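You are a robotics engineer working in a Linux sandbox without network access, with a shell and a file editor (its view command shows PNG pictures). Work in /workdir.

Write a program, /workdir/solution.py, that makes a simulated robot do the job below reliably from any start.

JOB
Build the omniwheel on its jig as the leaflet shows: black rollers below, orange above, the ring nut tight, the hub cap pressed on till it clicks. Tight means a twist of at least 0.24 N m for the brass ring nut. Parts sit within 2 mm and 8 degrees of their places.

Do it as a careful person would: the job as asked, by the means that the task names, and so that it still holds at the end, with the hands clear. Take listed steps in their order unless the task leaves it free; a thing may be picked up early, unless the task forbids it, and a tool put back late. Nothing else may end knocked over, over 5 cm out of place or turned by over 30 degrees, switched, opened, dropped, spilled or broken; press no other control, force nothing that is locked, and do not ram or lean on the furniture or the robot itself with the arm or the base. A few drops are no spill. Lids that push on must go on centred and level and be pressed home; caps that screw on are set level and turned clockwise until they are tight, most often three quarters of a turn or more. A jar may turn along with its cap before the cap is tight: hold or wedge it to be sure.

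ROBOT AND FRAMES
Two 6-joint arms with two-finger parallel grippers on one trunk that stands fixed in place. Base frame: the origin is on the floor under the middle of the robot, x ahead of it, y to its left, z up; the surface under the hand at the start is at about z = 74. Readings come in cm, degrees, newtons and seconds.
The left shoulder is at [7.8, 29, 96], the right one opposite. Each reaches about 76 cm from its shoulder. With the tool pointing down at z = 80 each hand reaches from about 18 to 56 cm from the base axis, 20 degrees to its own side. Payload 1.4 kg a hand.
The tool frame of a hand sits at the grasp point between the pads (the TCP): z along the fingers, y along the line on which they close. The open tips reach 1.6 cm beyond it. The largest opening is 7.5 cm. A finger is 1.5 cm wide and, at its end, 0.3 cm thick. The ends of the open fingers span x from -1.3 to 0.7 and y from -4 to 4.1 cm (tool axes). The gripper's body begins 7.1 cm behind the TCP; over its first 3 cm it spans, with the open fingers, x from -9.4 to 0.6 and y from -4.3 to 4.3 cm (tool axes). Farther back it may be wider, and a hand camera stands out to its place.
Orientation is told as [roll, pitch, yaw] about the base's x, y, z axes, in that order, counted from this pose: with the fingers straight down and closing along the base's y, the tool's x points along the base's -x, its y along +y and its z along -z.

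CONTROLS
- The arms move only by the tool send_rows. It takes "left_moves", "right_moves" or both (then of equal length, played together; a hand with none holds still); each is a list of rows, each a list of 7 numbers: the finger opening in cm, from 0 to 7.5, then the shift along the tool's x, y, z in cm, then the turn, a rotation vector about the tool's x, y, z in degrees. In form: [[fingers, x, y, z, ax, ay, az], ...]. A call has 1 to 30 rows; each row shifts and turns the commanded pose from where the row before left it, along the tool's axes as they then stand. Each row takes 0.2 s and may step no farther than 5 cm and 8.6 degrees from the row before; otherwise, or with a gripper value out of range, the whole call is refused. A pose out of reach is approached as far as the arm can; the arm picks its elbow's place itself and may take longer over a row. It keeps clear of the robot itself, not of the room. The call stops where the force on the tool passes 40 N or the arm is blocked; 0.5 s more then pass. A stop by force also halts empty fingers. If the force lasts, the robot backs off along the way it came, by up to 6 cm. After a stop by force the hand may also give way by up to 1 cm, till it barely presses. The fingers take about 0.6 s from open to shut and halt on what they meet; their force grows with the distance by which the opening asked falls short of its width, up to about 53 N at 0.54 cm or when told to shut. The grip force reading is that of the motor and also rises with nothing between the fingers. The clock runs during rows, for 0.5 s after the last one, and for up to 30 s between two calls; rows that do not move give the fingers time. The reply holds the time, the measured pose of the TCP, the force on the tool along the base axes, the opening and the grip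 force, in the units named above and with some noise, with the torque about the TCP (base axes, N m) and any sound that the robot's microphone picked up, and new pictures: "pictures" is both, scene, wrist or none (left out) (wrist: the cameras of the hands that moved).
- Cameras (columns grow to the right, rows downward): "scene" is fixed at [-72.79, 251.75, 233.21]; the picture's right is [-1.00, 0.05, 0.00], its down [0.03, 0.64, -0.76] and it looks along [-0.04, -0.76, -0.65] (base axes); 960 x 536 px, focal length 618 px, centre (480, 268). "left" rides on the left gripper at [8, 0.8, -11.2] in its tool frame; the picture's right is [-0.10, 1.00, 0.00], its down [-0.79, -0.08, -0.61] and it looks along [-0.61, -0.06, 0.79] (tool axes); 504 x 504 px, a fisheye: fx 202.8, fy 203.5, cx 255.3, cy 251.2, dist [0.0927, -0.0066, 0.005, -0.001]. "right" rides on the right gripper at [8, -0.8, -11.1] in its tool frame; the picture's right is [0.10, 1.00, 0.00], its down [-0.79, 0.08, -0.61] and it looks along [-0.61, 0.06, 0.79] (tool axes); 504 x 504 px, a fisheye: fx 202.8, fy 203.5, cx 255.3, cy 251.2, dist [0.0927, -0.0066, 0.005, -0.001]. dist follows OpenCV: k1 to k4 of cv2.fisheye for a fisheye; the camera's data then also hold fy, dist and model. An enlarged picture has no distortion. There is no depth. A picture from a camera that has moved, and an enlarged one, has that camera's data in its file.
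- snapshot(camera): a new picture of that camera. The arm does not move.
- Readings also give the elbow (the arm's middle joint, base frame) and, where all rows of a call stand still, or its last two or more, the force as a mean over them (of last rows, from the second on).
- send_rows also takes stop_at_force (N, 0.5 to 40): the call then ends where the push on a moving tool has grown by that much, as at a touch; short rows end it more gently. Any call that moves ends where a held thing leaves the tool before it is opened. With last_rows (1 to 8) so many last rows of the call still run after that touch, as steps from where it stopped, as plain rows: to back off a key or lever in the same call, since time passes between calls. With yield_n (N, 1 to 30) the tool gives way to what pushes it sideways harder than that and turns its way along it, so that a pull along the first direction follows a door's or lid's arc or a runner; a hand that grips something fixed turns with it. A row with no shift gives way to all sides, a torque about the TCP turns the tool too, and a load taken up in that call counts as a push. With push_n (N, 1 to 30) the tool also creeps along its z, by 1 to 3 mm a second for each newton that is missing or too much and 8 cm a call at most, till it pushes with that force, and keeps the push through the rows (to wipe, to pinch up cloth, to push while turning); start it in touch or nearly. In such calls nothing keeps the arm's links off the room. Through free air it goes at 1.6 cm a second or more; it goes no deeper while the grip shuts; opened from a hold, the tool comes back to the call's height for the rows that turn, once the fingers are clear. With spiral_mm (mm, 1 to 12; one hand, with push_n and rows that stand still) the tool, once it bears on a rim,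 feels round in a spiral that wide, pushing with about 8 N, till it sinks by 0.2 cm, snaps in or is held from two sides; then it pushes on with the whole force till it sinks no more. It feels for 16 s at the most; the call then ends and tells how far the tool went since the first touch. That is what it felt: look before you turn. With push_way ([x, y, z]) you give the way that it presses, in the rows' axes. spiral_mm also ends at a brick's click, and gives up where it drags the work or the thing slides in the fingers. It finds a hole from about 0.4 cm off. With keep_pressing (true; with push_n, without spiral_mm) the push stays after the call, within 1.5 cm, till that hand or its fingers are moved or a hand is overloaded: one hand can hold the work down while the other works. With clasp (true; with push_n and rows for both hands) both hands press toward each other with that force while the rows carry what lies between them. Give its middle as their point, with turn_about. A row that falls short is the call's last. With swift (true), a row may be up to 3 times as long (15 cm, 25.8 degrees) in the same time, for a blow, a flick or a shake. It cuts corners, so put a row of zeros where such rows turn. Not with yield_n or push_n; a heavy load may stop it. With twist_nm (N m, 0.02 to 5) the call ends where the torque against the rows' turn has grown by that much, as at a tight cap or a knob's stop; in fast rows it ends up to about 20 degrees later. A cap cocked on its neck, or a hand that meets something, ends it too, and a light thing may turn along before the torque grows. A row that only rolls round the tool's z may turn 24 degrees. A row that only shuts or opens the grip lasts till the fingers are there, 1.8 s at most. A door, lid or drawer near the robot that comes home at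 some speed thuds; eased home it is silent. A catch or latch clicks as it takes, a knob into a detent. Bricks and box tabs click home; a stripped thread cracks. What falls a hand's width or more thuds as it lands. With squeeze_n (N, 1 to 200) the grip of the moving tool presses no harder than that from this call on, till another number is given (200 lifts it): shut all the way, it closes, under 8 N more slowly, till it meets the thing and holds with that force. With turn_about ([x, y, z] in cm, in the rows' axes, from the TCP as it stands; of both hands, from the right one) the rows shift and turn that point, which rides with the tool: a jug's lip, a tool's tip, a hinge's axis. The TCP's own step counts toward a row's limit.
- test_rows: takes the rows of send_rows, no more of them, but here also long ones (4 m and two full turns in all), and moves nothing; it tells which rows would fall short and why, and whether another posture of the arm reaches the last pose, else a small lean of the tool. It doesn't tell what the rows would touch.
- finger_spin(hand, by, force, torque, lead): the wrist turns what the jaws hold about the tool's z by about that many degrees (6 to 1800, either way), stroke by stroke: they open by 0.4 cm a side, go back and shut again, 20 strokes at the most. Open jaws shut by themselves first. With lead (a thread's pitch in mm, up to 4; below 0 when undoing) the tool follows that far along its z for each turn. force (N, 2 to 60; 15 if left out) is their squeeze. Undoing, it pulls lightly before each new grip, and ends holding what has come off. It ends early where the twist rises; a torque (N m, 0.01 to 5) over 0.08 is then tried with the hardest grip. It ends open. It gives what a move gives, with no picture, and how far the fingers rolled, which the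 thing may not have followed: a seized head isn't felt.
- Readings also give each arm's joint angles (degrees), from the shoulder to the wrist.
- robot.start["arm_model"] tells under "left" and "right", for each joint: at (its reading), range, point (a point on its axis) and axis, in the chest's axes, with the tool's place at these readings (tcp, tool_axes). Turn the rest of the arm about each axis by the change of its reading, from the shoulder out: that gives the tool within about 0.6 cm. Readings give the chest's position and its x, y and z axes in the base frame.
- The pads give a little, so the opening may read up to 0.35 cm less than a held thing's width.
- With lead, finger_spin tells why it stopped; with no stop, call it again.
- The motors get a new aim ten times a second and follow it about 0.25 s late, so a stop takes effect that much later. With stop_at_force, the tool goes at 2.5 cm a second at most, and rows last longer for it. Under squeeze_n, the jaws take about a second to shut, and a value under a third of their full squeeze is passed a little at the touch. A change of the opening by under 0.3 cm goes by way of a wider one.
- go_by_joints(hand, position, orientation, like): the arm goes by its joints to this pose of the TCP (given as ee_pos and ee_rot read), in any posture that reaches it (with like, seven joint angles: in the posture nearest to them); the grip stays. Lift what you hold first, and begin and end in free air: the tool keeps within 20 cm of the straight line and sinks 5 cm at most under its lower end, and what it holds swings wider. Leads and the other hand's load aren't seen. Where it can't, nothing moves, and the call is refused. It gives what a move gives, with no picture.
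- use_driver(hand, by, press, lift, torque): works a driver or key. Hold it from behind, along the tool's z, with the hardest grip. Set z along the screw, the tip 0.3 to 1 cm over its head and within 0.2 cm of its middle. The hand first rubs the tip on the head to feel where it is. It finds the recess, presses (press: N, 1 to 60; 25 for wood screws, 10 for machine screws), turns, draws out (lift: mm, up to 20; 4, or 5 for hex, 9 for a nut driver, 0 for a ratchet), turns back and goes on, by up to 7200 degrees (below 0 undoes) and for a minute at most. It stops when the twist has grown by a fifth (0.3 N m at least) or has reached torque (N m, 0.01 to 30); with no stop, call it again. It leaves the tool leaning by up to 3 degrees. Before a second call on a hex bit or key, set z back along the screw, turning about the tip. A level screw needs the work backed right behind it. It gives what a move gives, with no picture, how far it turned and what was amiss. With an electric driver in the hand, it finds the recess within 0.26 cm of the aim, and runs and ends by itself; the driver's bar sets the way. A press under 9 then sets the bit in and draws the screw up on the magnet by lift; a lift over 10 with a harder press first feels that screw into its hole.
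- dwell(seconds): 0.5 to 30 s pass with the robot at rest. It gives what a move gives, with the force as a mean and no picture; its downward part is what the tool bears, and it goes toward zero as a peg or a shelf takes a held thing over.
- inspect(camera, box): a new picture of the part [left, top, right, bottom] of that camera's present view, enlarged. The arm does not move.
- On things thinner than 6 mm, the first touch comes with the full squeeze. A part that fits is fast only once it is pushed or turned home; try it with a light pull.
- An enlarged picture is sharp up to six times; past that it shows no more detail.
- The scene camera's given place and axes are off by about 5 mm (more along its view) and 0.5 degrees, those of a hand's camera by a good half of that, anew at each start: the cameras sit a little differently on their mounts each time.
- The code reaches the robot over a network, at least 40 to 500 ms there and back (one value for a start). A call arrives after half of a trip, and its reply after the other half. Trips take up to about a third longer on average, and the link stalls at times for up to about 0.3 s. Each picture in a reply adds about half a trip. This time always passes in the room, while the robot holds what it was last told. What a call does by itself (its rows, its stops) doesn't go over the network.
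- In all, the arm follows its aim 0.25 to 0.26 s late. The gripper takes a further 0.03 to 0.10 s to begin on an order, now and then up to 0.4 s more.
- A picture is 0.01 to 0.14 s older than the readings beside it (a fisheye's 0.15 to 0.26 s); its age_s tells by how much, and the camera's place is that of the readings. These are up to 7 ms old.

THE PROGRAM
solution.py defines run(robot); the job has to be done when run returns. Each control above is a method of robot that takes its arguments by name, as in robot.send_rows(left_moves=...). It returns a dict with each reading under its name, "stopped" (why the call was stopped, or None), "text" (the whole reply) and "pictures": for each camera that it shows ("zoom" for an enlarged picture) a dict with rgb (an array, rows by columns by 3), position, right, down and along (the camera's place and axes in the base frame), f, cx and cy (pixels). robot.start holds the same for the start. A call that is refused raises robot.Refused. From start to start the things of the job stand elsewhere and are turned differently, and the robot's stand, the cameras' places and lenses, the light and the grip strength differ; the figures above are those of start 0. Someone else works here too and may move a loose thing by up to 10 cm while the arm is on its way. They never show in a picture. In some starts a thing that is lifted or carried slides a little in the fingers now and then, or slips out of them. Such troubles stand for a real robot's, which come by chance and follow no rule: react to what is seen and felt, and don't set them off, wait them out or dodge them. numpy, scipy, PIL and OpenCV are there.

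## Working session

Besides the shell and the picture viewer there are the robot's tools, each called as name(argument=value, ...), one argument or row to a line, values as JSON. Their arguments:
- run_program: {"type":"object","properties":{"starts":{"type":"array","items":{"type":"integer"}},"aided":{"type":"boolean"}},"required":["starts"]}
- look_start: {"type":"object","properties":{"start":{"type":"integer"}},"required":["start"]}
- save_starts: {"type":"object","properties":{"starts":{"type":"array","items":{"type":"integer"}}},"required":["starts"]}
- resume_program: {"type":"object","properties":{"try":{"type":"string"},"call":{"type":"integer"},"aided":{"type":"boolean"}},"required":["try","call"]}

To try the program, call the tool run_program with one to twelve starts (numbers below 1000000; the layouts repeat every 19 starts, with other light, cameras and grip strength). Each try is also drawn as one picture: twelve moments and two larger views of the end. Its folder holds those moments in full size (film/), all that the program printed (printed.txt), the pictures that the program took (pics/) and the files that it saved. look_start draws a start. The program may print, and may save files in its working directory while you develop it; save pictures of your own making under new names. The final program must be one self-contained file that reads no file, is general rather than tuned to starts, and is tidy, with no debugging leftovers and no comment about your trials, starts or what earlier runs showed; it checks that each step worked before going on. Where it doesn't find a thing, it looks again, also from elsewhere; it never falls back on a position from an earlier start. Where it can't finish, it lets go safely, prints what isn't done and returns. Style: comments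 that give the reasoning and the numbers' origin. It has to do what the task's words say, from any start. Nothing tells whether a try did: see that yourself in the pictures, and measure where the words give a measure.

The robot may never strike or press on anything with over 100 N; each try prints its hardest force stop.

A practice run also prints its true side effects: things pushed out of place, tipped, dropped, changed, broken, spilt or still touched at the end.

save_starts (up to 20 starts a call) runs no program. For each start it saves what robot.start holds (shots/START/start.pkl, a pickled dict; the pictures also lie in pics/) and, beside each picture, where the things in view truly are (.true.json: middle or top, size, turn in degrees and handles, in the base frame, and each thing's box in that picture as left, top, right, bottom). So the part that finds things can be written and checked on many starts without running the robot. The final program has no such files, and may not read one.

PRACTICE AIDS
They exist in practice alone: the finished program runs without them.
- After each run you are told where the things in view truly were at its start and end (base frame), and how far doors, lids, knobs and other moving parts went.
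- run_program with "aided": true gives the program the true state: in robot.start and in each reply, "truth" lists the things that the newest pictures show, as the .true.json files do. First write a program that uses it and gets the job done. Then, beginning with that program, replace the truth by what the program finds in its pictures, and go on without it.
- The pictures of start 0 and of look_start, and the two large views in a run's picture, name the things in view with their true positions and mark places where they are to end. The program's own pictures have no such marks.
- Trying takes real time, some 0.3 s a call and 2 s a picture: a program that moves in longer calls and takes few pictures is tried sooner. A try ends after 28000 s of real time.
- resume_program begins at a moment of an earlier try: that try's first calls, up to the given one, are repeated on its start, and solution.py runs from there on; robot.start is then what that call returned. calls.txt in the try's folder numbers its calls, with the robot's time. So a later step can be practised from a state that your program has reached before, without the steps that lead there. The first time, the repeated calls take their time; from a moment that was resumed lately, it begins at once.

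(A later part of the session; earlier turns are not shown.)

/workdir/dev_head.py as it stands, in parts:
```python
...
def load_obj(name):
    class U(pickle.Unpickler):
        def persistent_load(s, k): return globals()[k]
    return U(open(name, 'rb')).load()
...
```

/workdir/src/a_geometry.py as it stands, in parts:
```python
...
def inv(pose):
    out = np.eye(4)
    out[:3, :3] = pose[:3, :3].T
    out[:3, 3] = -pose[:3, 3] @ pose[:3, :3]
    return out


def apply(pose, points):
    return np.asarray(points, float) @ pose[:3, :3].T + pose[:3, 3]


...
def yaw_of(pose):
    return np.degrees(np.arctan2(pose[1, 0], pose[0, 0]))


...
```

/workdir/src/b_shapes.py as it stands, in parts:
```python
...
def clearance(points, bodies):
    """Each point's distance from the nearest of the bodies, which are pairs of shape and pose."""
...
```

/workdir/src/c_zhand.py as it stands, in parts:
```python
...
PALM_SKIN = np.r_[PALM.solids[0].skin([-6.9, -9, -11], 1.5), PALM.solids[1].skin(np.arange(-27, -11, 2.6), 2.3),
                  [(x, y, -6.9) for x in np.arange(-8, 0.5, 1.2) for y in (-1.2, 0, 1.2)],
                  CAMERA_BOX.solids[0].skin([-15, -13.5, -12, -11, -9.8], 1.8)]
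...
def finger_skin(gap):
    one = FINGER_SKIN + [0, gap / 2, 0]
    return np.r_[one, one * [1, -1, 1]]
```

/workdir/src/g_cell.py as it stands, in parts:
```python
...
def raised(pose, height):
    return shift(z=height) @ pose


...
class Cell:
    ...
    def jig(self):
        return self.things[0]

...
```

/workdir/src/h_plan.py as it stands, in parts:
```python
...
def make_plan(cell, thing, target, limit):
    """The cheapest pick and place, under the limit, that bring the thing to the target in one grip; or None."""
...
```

```bash
cd /workdir && cat src/f_arm.py src/c_zhand.py
```

```text
# ---------------------------------------------------------------- the arms

# Joint ranges and link lengths are those of the robot's arm model. The elbow's range begins where it is straight,
# and that of the first joint ends where the arm would meet the trunk.
JOINT_RANGE = np.array([[-148, 70], [-88, 118], [13.8, 175], [-88, 88], [2, 178], [-118, 118]])
UPPER_ARM, FOREARM, FOREARM_RISE, WRIST_LINK = 26.4, 24.5, 6.0, 7.4
FULL_SPAN = UPPER_ARM + np.hypot(FOREARM, FOREARM_RISE)
WRIST_TO_TOOL = ry(90) @ shift(4.4, 0, 16.63)
# Rough masses (link, kg, centre): they only have to tell how a joint's load changes with the posture.
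LINK_MASSES = [(1, 1.3, [0, 0, 13]), (2, 0.9, [12, 0, 5]), (3, 0.45, [5, 0, 5]), (4, 0.35, [2, 0, 0]),
               (5, 0.7, [8, 0, -0.7])]
SOFTNESS = np.degrees(1 / np.array([80, 80, 80, 10, 10, 10]))    # degrees per N m, from the torque readings
FRICTION_LAG = np.array([0.2, 0.55, 0.25, 0.27, 0.33, 0.3])       # degrees by which a joint stops short of its aim
BASE_PLAY = 0.14    # the first joint carries no weight, so it trails its motor by this many degrees
# The arm's errors: base pose (6), joint offsets (6), give in degrees per N m (6), pose of the hand on the wrist (6).
# The usual values and their spread come from pictures of a fixed object taken in many postures.
USUAL_ERRORS = np.r_[0, 0, 0.35, 0, -0.95, 0,  0, 0.95, 0, 0, 0, 0,
                     0, 0.03, 0, 0.55, 1.1, 0,  0.05, 0, 0.05, -0.13, -0.38, 0]
ERROR_SPREAD = np.r_[3, 3, 0.25, 0.25, 0.25, 4,  0.01, 0.45, 0.35, 0.3, 3, 3,
                     0.01, 0.03, 0.05, 0.2, 0.3, 0.15,  0.06, 0.03, 0.06, 0.1, 0.1, 0.05]
# Each degree of offset in the wrist's pitch comes with this shift of the whole arm, which takes most of it back.
TRIM = np.array([0.365, 0, -0.12])
PITCH_ERROR = 4 * np.r_[TRIM, np.eye(21)[6]]
ERROR_PRIOR = np.linalg.inv(np.diag(ERROR_SPREAD ** 2) + np.outer(PITCH_ERROR, PITCH_ERROR))


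def link_frames(side, joints):
    """The frames after each joint, and the tool's. side: 1 left, -1 right."""
    frames = [shift(6, 30 * side, 96) @ rz(-side * joints[0])]
    for link in (shift(2) @ ry(joints[1]), shift(z=UPPER_ARM) @ ry(joints[2] - 90),
                 shift(FOREARM, 0, FOREARM_RISE) @ ry(joints[3]), shift(WRIST_LINK) @ rz(side * (joints[4] - 90)),
                 rx(-side * joints[5]), WRIST_TO_TOOL):
        frames.append(frames[-1] @ link)
    return np.array(frames)


def joint_axes(side, frames):
    return frames[range(6), :3, [2, 1, 1, 1, 2, 0]] * np.array([-side, 1, 1, 1, side, -side])[:, None]


def joint_loads(side, joints):
    frames = link_frames(side, joints)
    moments = np.zeros((6, 3))
    for link, mass, centre in LINK_MASSES:
        levers = apply(frames[link], centre) - frames[:link + 1, :3, 3]
        moments[:link + 1, :2] += 0.0981 * mass * levers[:, 1::-1] * [-1, 1]
    return (moments * joint_axes(side, frames)).sum(1)


def least_slack(trim):
    """The elbow takes up the arm's trim r. With the span u short of full, that costs r^2 / 4u of reach,
    so stretching any further than this gains nothing."""
    return 0.6 * norm(trim) + 0.1


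def solve_joints(side, tools, trim=None):
    """The inverse of link_frames for one or many tool poses. Out of reach, the arm comes out stretched."""
    wrist = tools @ inv(WRIST_TO_TOOL)
    x, y, z = np.moveaxis(wrist[..., :3, 3] - [6, 30 * side, 96], -1, 0)
    heading = np.arctan2(y, x)
    c, s = np.cos(heading)[..., None], np.sin(heading)[..., None]
    ahead, aside = c * wrist[..., 0, :] + s * wrist[..., 1, :], c * wrist[..., 1, :] - s * wrist[..., 0, :]
    dip = np.arctan2(-wrist[..., 2, 0], ahead[..., 0])
    swing, roll = np.arcsin(np.clip(aside[..., 0], -1, 1)), np.arctan2(-aside[..., 2], aside[..., 1])
    out, up = np.hypot(x, y) - 2 - WRIST_LINK * np.cos(dip), z + WRIST_LINK * np.sin(dip)
    span, forearm = np.hypot(out, up), np.hypot(FOREARM, FOREARM_RISE)
    if trim is not None:
        slack, along = FULL_SPAN - span, (out * np.cos(heading) * trim[0] + up * trim[2]) / span
        span = FULL_SPAN - np.maximum((slack + np.sqrt(np.maximum(slack ** 2 - along ** 2, 0))) / 2, least_slack(trim))

    def corner(a, b, opposite):
        return np.arccos(np.clip((a ** 2 + b ** 2 - opposite ** 2) / (2 * a * b), -1, 1))

    shoulder = np.arctan2(out, up) - corner(span, UPPER_ARM, forearm)
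    elbow = np.pi - corner(UPPER_ARM, forearm, span) + np.arctan2(FOREARM_RISE, FOREARM)
    return np.degrees(np.stack([-side * heading, shoulder, elbow, dip + np.pi / 2 - shoulder - elbow,
                                np.pi / 2 + side * swing, -side * roll], -1))


def camera_pose(picture):
    pose = shift(*picture["position"])
    pose[:3, :3] = Rotation.from_matrix(np.c_[picture["right"], picture["down"], picture["along"]]).as_matrix()
    return pose


class Arm:
    """One arm. Poses are true ones, as far as the arm has learnt its errors; joints are the motors' readings."""

    def __init__(self, robot, name):
        self.robot, self.name, self.side = robot, name, 1 if name == "left" else -1
        self.base = np.array([6, 30 * self.side, 96])
        self.errors, self.sightings = USUAL_ERRORS.copy(), []
        self.joints, self.play, self.opening, self.burden, self.mat = None, 0.0, WIDEST, 0.0, None
        self.read(robot.start)
        self.lens = robot.start["pictures"][name]
        self.aim = self.told_pose       # the commanded pose, from which the next row counts
        self.adrift = False             # whether that pose is known only roughly
        self.told_mount = inv(self.told_pose) @ camera_pose(self.lens)
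        self.mount = self.told_mount

    # ---- where the tool is

    def read(self, reply):
        # The joint angles give the finer orientation, the tool's reading the finer position.
        told = link_frames(self.side, np.delete(reply[self.name + "_joint angles"], 2))[-1]
        told[:3, 3] = reply[self.name + "_ee_pos"]
        self.pass_through(solve_joints(self.side, told))
        self.gap = reply[self.name + "_finger_gap"]
        self.force = np.array(reply[self.name + "_wrist_force"])
        self.torque = np.array(reply[self.name + "_ft_torque"])
        return reply

    def pass_through(self, joints):
        if self.joints is not None:
            self.play = np.clip(self.play + self.joints[0] - joints[0], -BASE_PLAY, BASE_PLAY)
        self.joints = joints

    def _ends(self):
        base = shift(*self.base)
        return nudged(base, self.errors[:6]) @ inv(base), nudged(np.eye(4), self.errors[18:])

    def _bend(self, loads):
        return self.errors[6:12] + self.errors[12:18] * loads

    @property
    def trim(self):
        return USUAL_ERRORS[:3] + TRIM * self.errors[9]

    def _stretch(self, frames):
        """The direction from shoulder to wrist, the trim along it, and how far the span is short of full."""
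        span = frames[3, :3, 3] - frames[1, :3, 3]
        return unit(span), self.trim @ unit(span), max(FULL_SPAN - norm(span), 0.8 * least_slack(self.trim))

    def true_frames(self, joints, play=0.0):
        base, hand = self._ends()
        bend = self._bend(joint_loads(self.side, joints)) + [play, 0, 0, 0, 0, 0]
        frames = base @ link_frames(self.side, joints + bend)
        direction, along, slack = self._stretch(frames)
        frames[3:, :3, 3] -= direction * along ** 2 / (4 * slack)
        frames[-1] = frames[-1] @ hand
        return frames

    @property
    def told_pose(self):
        return link_frames(self.side, self.joints)[-1]

    @property
    def pose(self):
        return self.true_frames(self.joints, self.play)[-1]

    def joints_for(self, tools):
        """The joint readings at which the tool has this pose. Many poses share one estimate of the give."""
        base, hand = self._ends()
        bent = solve_joints(self.side, inv(base) @ tools @ inv(hand), self.trim)
        joints = bent - self._bend(np.array([0, 10, 5.5, 0.8, 0, 0]))
        return bent - self._bend(joint_loads(self.side, joints)) if joints.ndim == 1 else joints

    def room(self, joints):
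        """Degrees from each joint to the nearer end of its range."""
        low = JOINT_RANGE[:, 0] + np.eye(6)[2] * (2 * np.degrees(np.arccos(1 - least_slack(self.trim) / FULL_SPAN)) + 1)
        return np.minimum(joints - low, JOINT_RANGE[:, 1] - joints)

    def learn(self, seen, true, weights=np.ones(6)):
        """Refits the errors, given that what this arm sees at one pose truly has the other."""
        others = [s for s in self.sightings if np.abs(s[0] - self.joints).max() > 5 or (s[-1] != weights).any()]
        self.sightings = others + [(self.joints, self.play, inv(self.pose) @ seen, true, weights)]
        for _ in range(4 if len(self.sightings) < 10 else 1):
            matrix, vector = ERROR_PRIOR, ERROR_PRIOR @ (USUAL_ERRORS - self.errors)
            for joints, play, in_tool, goal, weight in self.sightings:
                frames = self.true_frames(joints, play)
                there, tool_axes = frames[-1] @ in_tool, frames[-1, :3, :3].T

                def turns(axes, pivots):
                    return np.c_[np.radians(np.cross(axes, there[:3, 3] - pivots)), axes]

                by_joint = turns(joint_axes(self.side, frames), frames[:6, :3, 3])
                slopes = np.vstack([np.eye(3, 6), turns(np.eye(3), self.base), by_joint,
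                                    by_joint * joint_loads(self.side, joints)[:, None],
                                    tool_axes @ np.eye(3, 6), turns(tool_axes, frames[-1, :3, 3])])
                # What the model leaves unexplained is about 0.7 mm and 0.2 degrees; far more counts for less.
                miss, scale = difference(there, goal), weight / np.repeat([0.07, 0.2], 3)
                scale = scale ** 2 / np.sqrt(1 + (norm(miss * scale) / 5) ** 2)
                matrix, vector = matrix + slopes * scale @ slopes.T, vector + slopes * scale @ miss
            self.errors = self.errors + np.linalg.solve(matrix, vector)

    # ---- pictures

    def _view(self, picture):
        self.pass_through(solve_joints(self.side, camera_pose(picture) @ inv(self.told_mount)))
        tool = self.pose
        return View(picture, tool @ self.mount, hand_bodies(tool, self.gap))

    def glance(self):
        glance = Glance(self._view(self.robot.snapshot(camera=self.name)["pictures"][self.name]))
        self.mat = glance.mat
        return glance

    @property
    def camera(self):
        tool = self.pose
        return Camera(self.lens, tool @ self.mount, hand_bodies(tool, self.gap))

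    def sees(self, centre, radius, within, clear=0.9):
        """Whether this ball is near enough, this much clear of the hand, and seen from well above."""
        camera = self.camera
        pixels = camera.pixels(camera.facing(centre, np.r_[circle(radius), circle(radius / 3)]))
        sight = centre - camera.pose[:3, 3]
        if norm(sight) > within or unit(sight)[2] > -0.6 or not camera.shows(pixels).all():
            return False
        return open_sight(camera)[tuple(pixels.astype(int).T[::-1])].mean() > clear

    def zoom(self, *balls):
        """An enlarged picture of these balls, each a centre and a radius."""
        camera = self.camera
        pixels = camera.pixels(np.vstack([camera.facing(centre, circle(radius)) for centre, radius in balls]))
        half = np.clip(np.ptp(pixels, axis=0).max() / 2, camera.size[0] / 12, 150)     # sharp up to six times
        middle = np.clip((pixels.min(0) + pixels.max(0)) / 2, half, camera.size - half)
        box = [int(v) for v in (*(middle - half), *(middle + half))]
        return self._view(self.robot.inspect(camera=self.name, box=box)["pictures"]["zoom"])

    def find_mount(self):
        """The camera sits a little off its told place; the open fingers in its picture tell how."""
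        picture = self.robot.inspect(camera=self.name, box=[140, 140, 370, 370])["pictures"]["zoom"]
        view = View(picture, self.told_mount, [(PALM, np.eye(4))])
        fit = best_of(fit_pose(view, OPEN_FINGERS, np.eye(4), [0.5] * 6, reach=reach) for reach in (0.25, 0.5, 0.9))
        if fit.support > 0.55:
            self.mount = inv(fit.pose) @ self.told_mount
        return fit.support > 0.55

    # ---- moves

    def send(self, aims, **options):
        """Plays a row for each of these aims. Rows count to two decimals, so the aim is kept track of in the same way."""
        rows = []
        for aim in aims:
            step = np.round(difference(np.eye(4), inv(self.aim) @ aim), 2)
            self.aim = self.aim @ nudged(np.eye(4), step)
            rows.append([round(float(self.opening), 2), *step.tolist()])
        fell_short = False
        for first in range(0, len(rows), 30):
            reply = self.read(self.robot.send_rows(**{self.name + "_moves": rows[first:first + 30]}, **options))
            fell_short |= "out of reach" in reply["text"]
            if reply["stopped"]:
                break
        if reply["stopped"] or fell_short:
            self.aim, self.adrift = self.told_pose, True
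        return reply

    def anchor(self):
        """A stop sets the aims of both arms to about where they are. An absolute move on the spot makes it known exactly."""
        pose = self.told_pose
        angles = Rotation.from_matrix((pose @ DOWN)[:3, :3]).as_euler("xyz", degrees=True)
        with suppress(self.robot.Refused):
            reply = self.read(self.robot.go_by_joints(hand=self.name, position=pose[:3, 3].tolist(), orientation=angles.tolist(),
                                                      like=np.insert(self.joints, 2, 0).tolist()))
            self.aim, self.adrift = pose, bool(reply["stopped"])

    def _steps_along(self, postures):
        tools = [link_frames(self.side, joints)[-1] for joints in postures]
        return np.array([difference(np.eye(4), inv(a) @ b) for a, b in zip(tools, tools[1:])])

    def _paced(self, path, stride, swing):
        """Postures along the path, one for each row."""
        fine = np.vstack([path[:1]] + [np.linspace(a, b, int(np.abs(b - a).max() / 3) + 2)[1:] for a, b in zip(path, path[1:])])
        steps = self._steps_along(fine)
        # The angle by which the elbow takes up the trim changes by 1 degree a row at most, however fast the arm goes.
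        stretches = [self._stretch(link_frames(self.side, joints)) for joints in fine]
        taken_up = np.degrees([along * np.sqrt(2 / (FULL_SPAN * slack)) for _, along, slack in stretches])
        effort = np.r_[0, np.cumsum(np.max([norm(steps[:, :3]) / stride, norm(steps[:, 3:]) / swing, np.abs(np.diff(taken_up)) / 0.9,
                                            np.abs(np.diff(fine, axis=0)).max(1) / 12], axis=0))]
        marks = np.linspace(0, effort[-1], int(effort[-1]) + 2)
        return np.stack([np.interp(marks, effort, column) for column in fine.T], 1)

    def strain(self, joints, lift):
        """How far beyond these joints the aim has to lie for the tool to push up by so many newtons."""
        frames = link_frames(self.side, joints)
        levers = np.cross(joint_axes(self.side, frames), apply(frames[-1], [0, 0, 1]) - frames[:6, :3, 3])[:, 2] / 100
        return (SOFTNESS + self.errors[12:18]) * levers * lift

    def follow(self, *legs, stride=3.5, swing=8.2, press=0.0, lead=0.0, **options):
        """Goes through each leg's joint readings in rows of at most stride cm and swing degrees, with a row of rest
        between the legs. press: the downward force. lead: how far the aim runs ahead of the joints, till the last row."""
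        postures = [solve_joints(self.side, self.aim)]
        for leg in legs:
            leg = [joints + lead + self.strain(joints, self.burden - press) for joints in leg]
            postures += list(self._paced(np.r_[postures[-1:], np.clip(leg, *JOINT_RANGE.T)], stride, swing))
        if np.any(lead):
            postures += [postures[-1], postures[-1] - lead]
        for joints in postures:
            if abs(joints[0] - postures[-1][0]) > 4 * BASE_PLAY:
                self.pass_through(joints)
        return self.send([link_frames(self.side, joints)[-1] for joints in postures[2:]], **options)

    def line(self, start, goal):
        """Joint readings along the straight way between two poses."""
        way = difference(start, goal)
        count = int(max(norm(way[:3]) / 0.8, norm(way[3:]) / 4)) + 1
        return [self.joints_for(nudged(start, way * (k + 1) / count)) for k in range(count)]

    def glide(self, goal, stride=0.6, **options):
        """A short straight move, with the aim ahead of each joint by as much as friction holds it back."""
        path = np.array(self.line(self.pose, goal))
        # The first motor has to cross its play to move the arm; once the arm is there, it rests in the middle of it.
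        path[:, 0] += 0.8 * np.clip(3 * (path[-1, 0] - self.joints[0] - self.play), -BASE_PLAY, BASE_PLAY)
        return self.follow(path, stride=stride, lead=FRICTION_LAG * np.tanh((path[-1] - self.joints) / 0.22), **options)

    def settle(self, goal, tolerance=0.07, stride=0.6):
        """Brings the tool to a pose in free air and tells how far off it ends. Each move scatters by about 1 mm, so it may take a few."""
        for _ in range(7):
            miss = difference(goal, self.pose)
            if norm(miss[:2]) < tolerance and abs(miss[2]) < 0.14 and norm(miss[3:]) < 0.8:
                break
            self.glide(goal, stride)
        return norm(difference(goal, self.pose)[:3])

    def set_fingers(self, opening, **options):
        self.opening = min(opening, WIDEST)
        return self.send([self.aim] * 2, **options)


# ---------------------------------------------------------------- the hand, in its tool frame

DOWN = np.diag([-1.0, 1.0, -1.0, 1.0])      # the tool with roll, pitch and yaw at zero
TIP, WIDEST = 1.6, 7.5
# A finger with its pad at y = 0, fitted to the hand cameras' pictures: a wedge whose back slopes by 41 degrees.
FINGER_SOLID = Lofted([(-5.4, -6.52, 0.6, 0.32, 2.505), (-0.98, -2.85, 0.6, 0.069, 0.717), (TIP, -0.62, 0.6, 0, 0.277)])
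FINGER_ROOT = Lofted([(-8.0, -9.4, 0.7, 0.3, 2.9), (-6.2, -9.4, 0.7, 0.3, 2.9), (-5.4, -6.5, 0.6, 0.3, 2.5)])
FINGER = Shape(FINGER_SOLID, unseen=[FINGER_ROOT])
PALM = Shape(Lofted([(-11, -9.4, 0.9, -4.5, 4.5), (-6.9, -9.4, 0.9, -4.5, 4.5)]),      # the gripper's body
             Lofted([(-27, -7.8, -1.0, -3.4, 3.4), (-11, -7.8, -1.0, -3.4, 3.4)]))     # the wrist
CAMERA_BOX = Shape(Lofted([(-15, -1, 10.2, -2.6, 2.6), (-12, 5.5, 10.5, -2.6, 2.6), (-9.8, 8, 9.7, -2.6, 2.6)]))
FINGER_SKIN = np.r_[FINGER_SOLID.skin([TIP, 1.3, 0.9, 0.5, 0, -0.5, -1, -1.8, -2.7, -3.6, -4.5],
                                      [0.25, 0.3, 0.4, 0.5, 0.5, 0.6, 0.7, 0.9, 1, 1, 1]),
                    FINGER_ROOT.skin([-5.4, -6.2, -8], 1.2), [(-9.4, y, -4.85) for y in (0.3, 1.6, 2.9)]]
PALM_SKIN = np.r_[PALM.solids[0].skin([-6.9, -9, -11], 1.5), PALM.solids[1].skin(np.arange(-27, -11, 2.6), 2.3),
                  [(x, y, -6.9) for x in np.arange(-8, 0.5, 1.2) for y in (-1.2, 0, 1.2)],
                  CAMERA_BOX.solids[0].skin([-15, -13.5, -12, -11, -9.8], 1.8)]
MIRROR = np.diag([1.0, -1.0, 1.0, 1.0])
OPEN_FINGERS = Shape(*[Lofted(FINGER_SOLID.sections, side @ shift(y=WIDEST / 2)) for side in (np.eye(4), MIRROR)])


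def hand_bodies(tool, gap):
    """The parts of a hand that can stand in its own camera's view."""
    return [(FINGER, tool @ shift(y=gap / 2)), (FINGER, tool @ MIRROR @ shift(y=gap / 2)), (PALM, tool)]


def finger_skin(gap):
    one = FINGER_SKIN + [0, gap / 2, 0]
    return np.r_[one, one * [1, -1, 1]]
```

```bash
cd /workdir && cat mont.py lib.py src/c_parts.py; python mont.py my/a1.jpg runs/032_start2/o082_refine.jpg runs/032_start2/o084_refine.jpg runs/032_start2/o094_refine.jpg runs/032_start2/o096_refine.jpg
```

```text
import sys
from PIL import Image, ImageDraw
def mont(files,out,cols=3,rot=False,scale=1.0,label=True):
    ims=[Image.open(f).convert('RGB') if isinstance(f,str) else Image.fromarray(f) for f in files]
    if rot: ims=[i.rotate(180) for i in ims]
    if scale!=1: ims=[i.resize((int(i.width*scale),int(i.height*scale)),Image.LANCZOS) for i in ims]
    w=max(i.width for i in ims); h=max(i.height for i in ims)
    rows=(len(ims)+cols-1)//cols
    M=Image.new('RGB',(w*min(cols,len(ims)),h*rows))
    for k,i in enumerate(ims):
        M.paste(i,((k%cols)*w,(k//cols)*h))
        if label: ImageDraw.Draw(M).text(((k%cols)*w+3,(k//cols)*h+3),files[k].split('/')[-1] if isinstance(files[k],str) else str(k),fill=(255,255,0))
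    M.save(out)
if __name__=='__main__':
    a=sys.argv[1:]; out=a[0]; cols=int(a[1]); rot='r' in a[2]; sc=float(a[2].replace('r','') or 1)
    mont(a[3:],out,cols,rot,sc)
import glob, glob as _g, pickle, time, sys, os, json, re
for _f in sorted(_g.glob('/workdir/src/[a-y]_*.py'))+['/workdir/dev_head.py']: exec(compile(open(_f).read(),_f,'exec'))
from mont import mont
np.set_printoptions(precision=2,suppress=True,linewidth=220)
class R0: start=pickle.load(open('/workdir/shots/0/start.pkl','rb'))
def truth(layout):
    out={}
    for f in _g.glob('/workdir/shots/%d/pics/*.true.json'%layout):
        j=json.load(open(f)); j=j if isinstance(j,list) else next(v for v in j.values() if isinstance(v,list))
        for t in j:
            if 'centre' in t: out[(t['name'],tuple(np.round(t['centre'],1)))]=t.get('yaw',0)
    for f in _g.glob('/workdir/runs/007_start%d/out.pkl'%(layout+19)):
        for c in pickle.load(open(f,'rb')):
            for t in c['truth']: out[(t['name'],tuple(np.round(t['centre'],1)))]=t.get('yaw',0)
    res=[]
    for (n,c),y in out.items():
        if not any(n==m and norm(np.array(c)-d)<.5 for m,d,_ in res): res.append((n,np.array(c),y))
    return res


# ---------------------------------------------------------------- the parts, measured in close-up pictures

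DISC_RADIUS, POCKET_FLOOR, POCKET_HALF = 4.8, 2.855, 1.2
AXLE_RADIUS, SLOT_HALF, SLOT_END, SLOT_DEPTH = 4.0, 0.3, 1.68, 0.46
BORE, PIN_RADIUS = 2.25, 0.18


def star(slots, turned=0):
    """A disc's outline: six pockets, the first along x, with or without the slots for the pins."""
    wall = [(POCKET_FLOOR, POCKET_HALF)]
    if slots:
        inner, outer = AXLE_RADIUS - SLOT_HALF, AXLE_RADIUS + SLOT_HALF
        wall += [(inner, POCKET_HALF), (inner, SLOT_END), (outer, SLOT_END), (outer, POCKET_HALF)]
    wall = np.array(wall)
    corner = np.degrees(np.arcsin(POCKET_HALF / DISC_RADIUS))
    next_wall = (wall[::-1] * [1, -1]) @ rz(60)[:2, :2].T
    sixth = np.r_[wall, polar(DISC_RADIUS, np.linspace(corner, 60 - corner, 9)), next_wall]
    return [np.vstack([sixth @ rz(turned + 60 * k)[:2, :2].T for k in range(6)]), hexagon(BORE)]


def slotted_layer(bottom, top, turned=0):
    return Prism(star(False, turned), bottom, top - SLOT_DEPTH), Prism(star(True, turned), top - SLOT_DEPTH, top)


JIG = Shape(Prism([rectangle(-5, 5, -5.5, 5.5)], 0, 0.8), Turned([(2.8, 0.8), (2.8, 2.4)]),
            Prism([circle(2.8), hexagon(3.8)], 2.4, 3.0, rz(30)))
JIG.edges = JIG.edges[(norm(JIG.edges[:, :2]) > 2.5) | (JIG.edges[:, 2] > 2.99)]    # of the socket, only the rim is crisp
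GREY = Shape(*slotted_layer(0, 1.3))
WHITE = Shape(Prism(star(False), 0, 0.85), *slotted_layer(0.85, 2.15, 30))
BLUE = Shape(Prism(star(False, 30), 0, 0.9), Prism([circle(1.9), hexagon(BORE)], 0.9, 2.5))
HUB = Shape(Prism([hexagon(3.4)], 0, 0.62), Prism([hexagon(2.2)], 0.62, 5.5), Turned([(0.77, 5.5), (0.77, 8.18), (0.65, 8.32)]))
# A roller's axis is its x. The steel pins mirror their surroundings, so their ends aren't looked for.
BARREL = Turned([(1.005 - 0.125 * z ** 2, z) for z in np.linspace(-1.075, 1.075, 12)], frame=ry(90))
ROLLER = Shape(BARREL, unseen=[Turned([(PIN_RADIUS, -1.6), (PIN_RADIUS, 1.6)], frame=ry(90))])
NUT = Shape(Turned([(1.68, 0), (1.68, 0.9)], 0.835))
CAP = Shape(Turned([(1.2, 0), (1.2, 0.6)], 0.8), Turned([(1.2, 0.6), (1.2, 1.04), (1.06, 1.2)]))
RIBS = (-4.3, -1.5, 1.5, 4.3)
RACK = Shape(Prism([rectangle(-5.55, 5.55, -7.15, 7.15)], 0, 0.4),
             Prism([rectangle(x - 0.17, x + 0.17, -6, 6) for x in RIBS], 0.4, 1.0),
             unseen=[Prism([rectangle(x - 0.17, x + 0.17, y - 0.7, y + 0.7) for x in RIBS for y in (-5, 0, 5)], 1.0, 1.4)])Traceback (most recent call last):
  File "/workdir/mont.py", line 15, in <module>
    a=sys.argv[1:]; out=a[0]; cols=int(a[1]); rot='r' in a[2]; sc=float(a[2].replace('r','') or 1)
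                                   ~~~^^^^^^
ValueError: invalid literal for int() with base 10: 'runs/032_start2/o082_refine.jpg'
```

```bash
cd /workdir && python mont.py my/a1.jpg 4 0.8 runs/032_start2/o082_refine.jpg runs/032_start2/o084_refine.jpg runs/032_start2/o094_refine.jpg runs/032_start2/o096_refine.jpg
cat > t23.py <<'E'
from lib import *
for n in (82,94):
    c,th,tg=load_obj('runs/032_start2/plan%03d.pkl'%n)
    p,q=make_plan(c,th,tg,98)
    J=c.jig.pose
    print('jig',J[:3,3],yaw_of(J),'roller in jig',(inv(J)@th.pose)[:3,3],(inv(J)@th.pose)[:3,0])
    T=inv(J)@p.tool; print(T,p.opening)
    for dz in (0,0.3,0.6,0.9,1.2):
        pts=apply(raised(p.tool,dz),finger_skin(p.opening)); pal=apply(raised(p.tool,dz),PALM_SKIN)
        print(dz,[ (t.kind.name,round(clearance(pts,[t.body]).min(),2),round(clearance(pal,[t.body]).min(),2)) for t in c.things if clearance(np.r_[pts,pal],[t.body]).min()<1])
E
python t23.py
```

```text
jig [48.05  4.67 74.  ] -0.7214290099338571 roller in jig [-0.83  4.18  1.83] [-0.69  0.72  0.  ]
[[-0.64  0.71  0.29 -1.13]
 [ 0.52  0.68 -0.51  4.77]
 [-0.56 -0.17 -0.81  2.89]
 [ 0.    0.    0.    1.  ]] 2.6
0 [('jig', np.float64(0.07), np.float64(1.5)), ('orange roller', np.float64(0.31), np.float64(1.5))]
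0.3 [('jig', np.float64(0.07), np.float64(1.5)), ('orange roller', np.float64(0.25), np.float64(1.5))]
0.6 [('jig', np.float64(0.11), np.float64(1.5)), ('orange roller', np.float64(0.21), np.float64(1.5))]
0.9 [('jig', np.float64(0.12), np.float64(1.5)), ('orange roller', np.float64(0.19), np.float64(1.5))]
1.2 [('jig', np.float64(0.31), np.float64(1.5)), ('orange roller', np.float64(0.25), np.float64(1.5))]
jig [48.05  4.67 74.  ] -0.7214290099338571 roller in jig [-0.93  4.27  1.92] [-0.69  0.72  0.01]
[[-0.65  0.71  0.28 -1.22]
 [ 0.52  0.68 -0.52  4.87]
 [-0.56 -0.19 -0.81  2.98]
 [ 0.    0.    0.    1.  ]] 3.5
0 [('jig', np.float64(0.13), np.float64(1.5)), ('orange roller', np.float64(0.77), np.float64(1.5))]
0.3 [('jig', np.float64(0.13), np.float64(1.5)), ('orange roller', np.float64(0.71), np.float64(1.5))]
0.6 [('jig', np.float64(0.16), np.float64(1.5)), ('orange roller', np.float64(0.65), np.float64(1.5))]
0.9 [('jig', np.float64(0.26), np.float64(1.5)), ('orange roller', np.float64(0.61), np.float64(1.5))]
1.2 [('jig', np.float64(0.42), np.float64(1.5)), ('orange roller', np.float64(0.65), np.float64(1.5))]
```

View /workdir/my/a1.jpg

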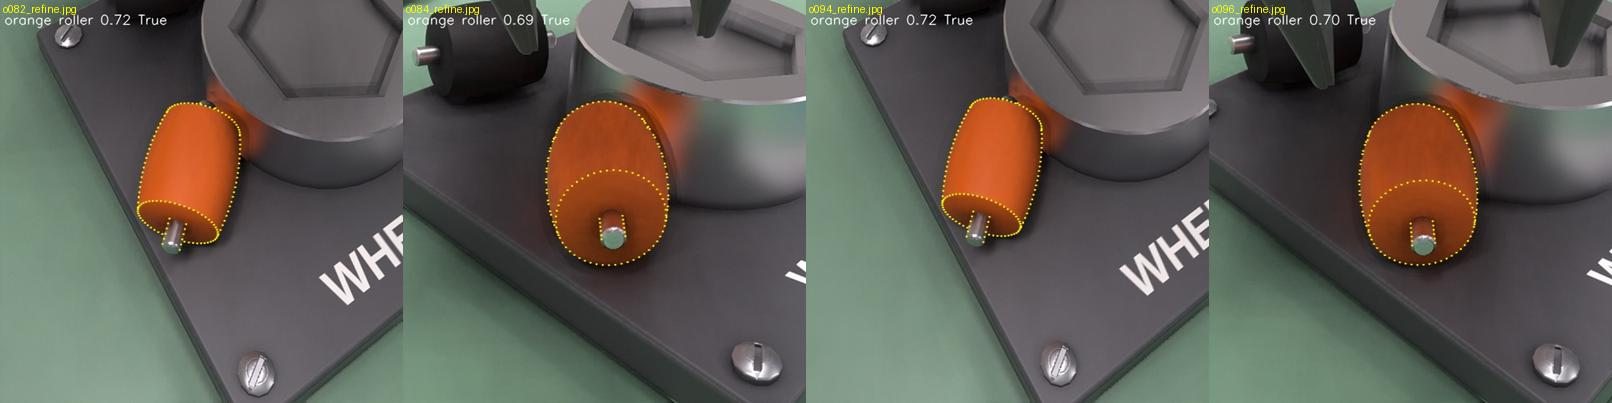

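```bash
cd /workdir && awk -F'[][ ]' '$2>=362 && $2<=450' runs/032_start2/notes.txt | grep -v -E 'work True' | cut -c1-150
```

```text
[362 607]  refine black roller left True sup 0.73 moved [0.2  0.25 0.05 0.65 0.47 0.9 ] at [30.2   8.75 75.05]
[362 607] PLAN black roller [30.2   8.75 75.05] left w 3.2 open 4.7 drop 0.91 p-6/r-1 p18/r0 seat 5 [ 3.44 -2.05  4.17] 1.3s
[364 612]  refine black roller left True sup 0.57 moved [-0.06  0.05  0.02 -0.17  0.08  0.19] at [30.14  8.8  75.08]
[365 613]     glide [-0.13  0.09 -1.07] err [-0.08  0.07 -0.02] rot 0.11 F [ 0.1 -0.3 -0.5] Tz 0.0
[366 616]     glide [ 0.08 -0.07 -1.68] err [-0.12  0.15 -0.04] rot 0.51 F [ 1.2 -0.1 -0.3] Tz 0.03
[367 617]     glide [ 0.12 -0.15  0.04] err [-0.03  0.04 -0.06] rot 0.11 F [-1.1  2.7  0.5] Tz -0.02
[368 620]    fingers 0 -> 3.07 16.4
[370 624]   held True sup 0.55 off [-0.04 -0.01 -0.05  0.44 -0.02  0.77] gap 3.07
[370 624]   LINE at [-0.07 -0.31  2.66] [-12.63  -0.18  -0.93] drop 0.9
[371 628]     glide [-0.02  0.09 -1.07] err [-1.63  0.86 -0.22] rot 0.79 F [-3.4  1.   0.6] Tz 0.05
[372 629]     glide [ 1.63 -0.86  0.22] err [-1.61  0.86 -0.23] rot 0.69 F [-2.8  1.8 -1.5] Tz 0.01
[373 631]     glide [ 1.61 -0.86  0.23] err [-1.63  0.93 -0.3 ] rot 0.8 F [-7.1  3.6  0.1] Tz 0.0
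[374 632]     glide [ 1.63 -0.93  0.3 ] err [-1.56  0.92 -0.3 ] rot 0.69 F [-4.   1.4  1.5] Tz -0.03
[375 633]     glide [ 1.56 -0.92  0.3 ] err [-1.52  0.9  -0.2 ] rot 0.79 F [ 7.6 -4.   0.9] Tz 0.02
[376 635]     glide [ 1.52 -0.9   0.2 ] err [-1.59  0.94 -0.23] rot 0.98 F [-8.7  5.7 -0.9] Tz 0.04
[377 636]     glide [ 1.59 -0.94  0.23] err [-1.57  0.92 -0.18] rot 0.88 F [0.4 0.2 0. ] Tz 0.04
[378 636]   held True sup 0.57 off [ 0.05  0.   -0.01 -0.73 -0.04  0.4 ] gap 3.07
[378 636]   LINE at [-0.02  1.92  1.36] [-0.48 -0.78 -0.3 ] drop 0.91
[379 639]     glide [ 1.68 -0.96  0.19] err [-1.65  0.93 -0.15] rot 0.6 F [ 0.7 -1.5  0.4] Tz 0.03
[380 640]     glide [ 1.65 -0.93  0.15] err [-1.67  0.95 -0.22] rot 0.59 F [ 2.4 -1.4  1.2] Tz 0.0
[381 641]     glide [ 1.67 -0.95  0.22] err [-1.66  0.94 -0.23] rot 0.54 F [ 2.4 -1.8  1.7] Tz 0.05
[382 642]     glide [ 1.66 -0.94  0.23] err [-1.66  0.93 -0.18] rot 0.57 F [ 6.5 -4.8  0.5] Tz 0.04
[383 644]     glide [ 1.66 -0.93  0.18] err [-1.67  0.94 -0.28] rot 0.5 F [-4.4  1.9  0.5] Tz 0.01
[384 645]     glide [ 1.67 -0.94  0.28] err [-1.68  0.96 -0.24] rot 0.59 F [-1.3  1.3  0. ] Tz -0.01
[385 646]     glide [ 1.68 -0.96  0.24] err [-1.69  0.94 -0.08] rot 0.37 F [-3.2  1.2  0. ] Tz -0.01
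[385 646] !NOT INSERTED
[387 653]     glide [-0.19 -0.07 -1.56] err [0.18 0.08 0.18] rot 0.21 F [-0.2 -0.4  0.5] Tz 0.01
[388 654]    fingers 3.8 -> 3.76 0.1
[392 659]   sits black roller 0 0.56 0.57 [ 0.06  0.03  0.03  0.1  -0.13 -0.19]
[392 659]   sits black roller 1 0.57 0.58 [-0.04  0.01  0.02  0.01 -0.9   0.9 ]
[392 659]   sits black roller 4 0.56 0.56 [-0.07  0.02  0.01  0.08 -0.06  0.4 ]
[392 659]   sits black roller 2 0.55 0.55 [-0.    0.01  0.03 -0.08 -0.25 -0.2 ]
[392 659]   sits black roller 3 0.53 0.54 [ 0.05  0.02  0.01 -0.08  1.5  -1.16]
[394 666]  refine black roller left True sup 0.66 moved [ 0.28 -0.21  0.1  -0.82  0.78  0.55] at [30.28  8.29 75.1 ]
[394 666] PLAN black roller [30.28  8.29 75.1 ] right w 2.0 open 3.5 drop 0.26 p41/r6 p33/r36 seat 5 [ 3.43 -2.06  4.17] 1.2s
[398 675]  refine black roller right True sup 0.71 moved [ 0.07 -0.15 -0.04  2.15  1.21  0.16] at [30.34  8.14 75.06]
[399 677]     glide [-0.06 -0.24 -1.29] err [-0.12 -0.02 -0.09] rot 0.46 F [-0.2  0.4 -2.2] Tz 0.02
[400 680]     glide [ 0.12  0.02 -1.61] err [-0.04 -0.05 -0.01] rot 0.25 F [-0.2 -1.2  1.6] Tz -0.01
[401 682]    fingers 0 -> 1.85 16.2
[403 687]   held True sup 0.69 off [ 0.06 -0.    0.01 -0.69  0.28 -0.29] gap 1.85
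[403 687]   LINE at [0.38 0.26 2.6 ] [0.54 0.37 1.12] drop 0.22
[404 690]     glide [-0.   -0.46 -1.05] err [-0.17  0.11  0.02] rot 0.22 F [ 5.   0.2 -1.9] Tz 0.03
[405 691]     glide [ 0.17 -0.11 -0.02] err [-0.04 -0.01 -0.01] rot 0.12 F [ 1.  -0.1 -0.3] Tz -0.02
[406 691]   held True sup 0.65 off [ 0.01 -0.   -0.02  0.03 -0.13  0.09] gap 1.85
[406 691]   LINE at [-0.12 -0.06  1.41] [-0.04  0.03 -0.25] drop 0.22
[407 694]     glide [0.02 0.13 0.14] err [-0.07 -0.16 -0.33] rot 0.23 F [-6.6 -2.4  0.5] Tz 0.02
[408 695]     glide [0.07 0.16 0.33] err [ 0.09 -0.08  0.12] rot 0.12 F [ 4.6  1.  -1.1] Tz 0.01
[409 696]     glide [-0.09  0.08 -0.12] err [ 0.04 -0.1  -0.1 ] rot 0.04 F [-8.  -2.5  0.6] Tz -0.03
[410 697]     glide [-0.04  0.1   0.1 ] err [ 0.05 -0.09  0.02] rot 0.19 F [0.7 1.5 0.4] Tz 0.0
[411 698]     glide [-0.05  0.09 -0.02] err [ 0.06 -0.08  0.06] rot 0.11 F [ 2.   0.3 -0.2] Tz -0.04
[412 700]     glide [-0.06  0.08 -0.06] err [ 0.03 -0.09 -0.03] rot 0.27 F [-2.4 -0.5 -0.6] Tz -0.02
[413 701]     glide [-0.03  0.09  0.03] err [-0.04 -0.09 -0.12] rot 0.24 F [-2.2 -0.8 -0.3] Tz 0.01
[414 703]     glide [ 0.04  0.09 -1.21] err [0.14 0.14 0.82] rot 0.91 F [6.1 2.1 0.1] Tz -0.07
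[414 703]   lowered False 1.04 wiggles 0
[415 705]     glide [-0.14 -0.14  0.51] err [-0.05 -0.05 -0.15] rot 0.37 F [ 6.6  2.1 -0.7] Tz 0.03
[416 706]     glide [0.05 0.05 0.15] err [-0.04 -0.06 -0.18] rot 0.2 F [-8.5 -1.6  1. ] Tz 0.01
[417 708]     glide [0.04 0.06 0.18] err [-0.03 -0.05 -0.11] rot 0.14 F [ 0.1 -0.2 -0.1] Tz 0.01
[418 708]   held True sup 0.66 off [ 0.   -0.   -0.01  0.14 -0.03  0.15] gap 1.85
[418 708]   LINE at [-0.23  0.05  1.43] [ 0.02  0.1  -2.17] drop 0.22
[419 710]     glide [0.19 0.18 0.12] err [ 0.02 -0.06  0.11] rot 0.32 F [-2.  -0.5 -0.1] Tz -0.03
[420 713]     glide [-0.02  0.06 -1.44] err [0.14 0.05 0.72] rot 0.5 F [ 1.1 -0.6  0.9] Tz -0.02
[420 713]   lowered False 0.94 wiggles 0
[421 714]     glide [-0.14 -0.05  0.61] err [ 0.06 -0.05  0.05] rot 0.19 F [-5.4 -2.2 -0.1] Tz -0.01
[422 714]   held True sup 0.64 off [-0.    0.01  0.01 -0.27  0.03 -0.11] gap 1.85
[422 714]   LINE at [-0.02 -0.06  1.6 ] [ 0.2  -0.   -0.22] drop 0.22
[423 718]     glide [-0.04  0.05 -1.38] err [0.15 0.06 0.73] rot 0.51 F [0.  0.1 1.2] Tz 0.01
[423 718]   lowered False 0.95 wiggles 0
[424 720]     glide [-0.15 -0.06  0.6 ] err [-0.06 -0.12 -0.24] rot 0.28 F [-1.5 -0.5 -1.3] Tz -0.02
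[425 721]     glide [0.06 0.12 0.24] err [-0.   -0.1  -0.03] rot 0.28 F [-9.6 -2.2  0.7] Tz -0.02
[426 721]   held True sup 0.62 off [ 0.02 -0.01 -0.03  0.16 -0.02  0.17] gap 1.85
[426 721]   LINE at [-0.16 -0.04  1.57] [ 0.12  0.32 -0.83] drop 0.22
[427 724]     glide [ 0.05  0.16 -0.02] err [ 0.06 -0.02  0.  ] rot 0.21 F [ 8.6  1.6 -1.9] Tz 0.03
[428 726]     glide [-0.06  0.02 -1.33] err [0.07 0.1  0.74] rot 0.61 F [-4.2 -1.5  1.7] Tz 0.0
[428 726]   lowered False 0.96 wiggles 0
[429 728]     glide [-0.07 -0.1   0.59] err [-0.08 -0.04 -0.28] rot 0.43 F [ 2.   0.5 -0.2] Tz 0.02
[430 729]     glide [0.08 0.04 0.28] err [ 0.   -0.02  0.06] rot 0.17 F [-2.7 -0.8 -0.7] Tz -0.03
[431 729]   held True sup 0.66 off [-0.02  0.    0.03 -0.17  0.05 -0.04] gap 1.85
[431 729]   LINE at [-0.06 -0.07  1.56] [ 0.25 -0.05 -1.18] drop 0.22
[432 732]     glide [-0.02  0.09 -0.01] err [ 0.14 -0.12  0.2 ] rot 0.23 F [-10.3  -3.2   1.2] Tz 0.0
[433 733]     glide [-0.14  0.12 -0.2 ] err [ 0.13 -0.09  0.1 ] rot 0.14 F [ 2.7  0.5 -0.1] Tz -0.02
[434 735]     glide [-0.13  0.09 -0.1 ] err [-0.01 -0.1  -0.  ] rot 0.22 F [ 6.4  2.  -1.4] Tz 0.02
[435 736]     glide [0.01 0.1  0.  ] err [-0.13 -0.15 -0.54] rot 0.49 F [-8.5 -2.6 -0.4] Tz 0.0
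[436 737]     glide [0.13 0.15 0.54] err [-0.08 -0.11 -0.39] rot 0.23 F [-0.2  0.4 -0.6] Tz -0.05
[437 739]     glide [0.08 0.11 0.39] err [-0.04 -0.09 -0.11] rot 0.27 F [-9.3 -3.3  0. ] Tz 0.04
[438 740]     glide [0.04 0.09 0.11] err [-0.17 -0.09 -0.38] rot 0.41 F [-7.5 -2.4  0.2] Tz 0.05
[439 742]     glide [ 0.17  0.09 -0.95] err [0.01 0.06 0.76] rot 0.3 F [-3.7 -1.3  2.2] Tz -0.01
[439 742]   lowered False 0.98 wiggles 0
[440 744]     glide [-0.01 -0.06  0.57] err [-0.06 -0.06 -0.  ] rot 0.17 F [ 7.7  2.4 -1.4] Tz 0.05
[441 744]   held True sup 0.68 off [-0.01  0.    0.01 -0.22 -0.14 -0.03] gap 1.85
[441 744]   LINE at [-0.25  0.06  1.28] [ 0.39  0.12 -1.15] drop 0.22
[442 748]     glide [0.2  0.19 0.27] err [-0.09 -0.16 -0.34] rot 0.13 F [ 8.5  2.5 -2. ] Tz 0.01
[443 749]     glide [0.09 0.16 0.34] err [-0.08 -0.05 -0.23] rot 0.12 F [ 8.9  2.9 -1.8] Tz 0.04
[444 750]     glide [0.08 0.05 0.23] err [0.08 0.02 0.25] rot 0.3 F [ 7.   2.6 -0.5] Tz -0.02
[445 752]     glide [-0.08 -0.02 -0.25] err [0.09 0.02 0.28] rot 0.2 F [-3.9 -1.2  0. ] Tz 0.02
[446 753]     glide [-0.09 -0.02 -0.28] err [-0.01 -0.02 -0.11] rot 0.1 F [ 6.1  1.4 -0.2] Tz -0.02
[447 755]     glide [ 0.01  0.02 -1.22] err [-0.08  0.05  0.66] rot 0.55 F [7.8 0.8 0.9] Tz -0.02
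[447 755]   lowered False 0.88 wiggles 0
[447 755] !NOT INSERTED
[449 763]     glide [-0.25 -0.01 -1.66] err [-0.03 -0.02  0.19] rot 0.14 F [ 0.  -3.  -1.6] Tz 0.07
[450 764]    fingers 2.6 -> 2.63 0.1
```

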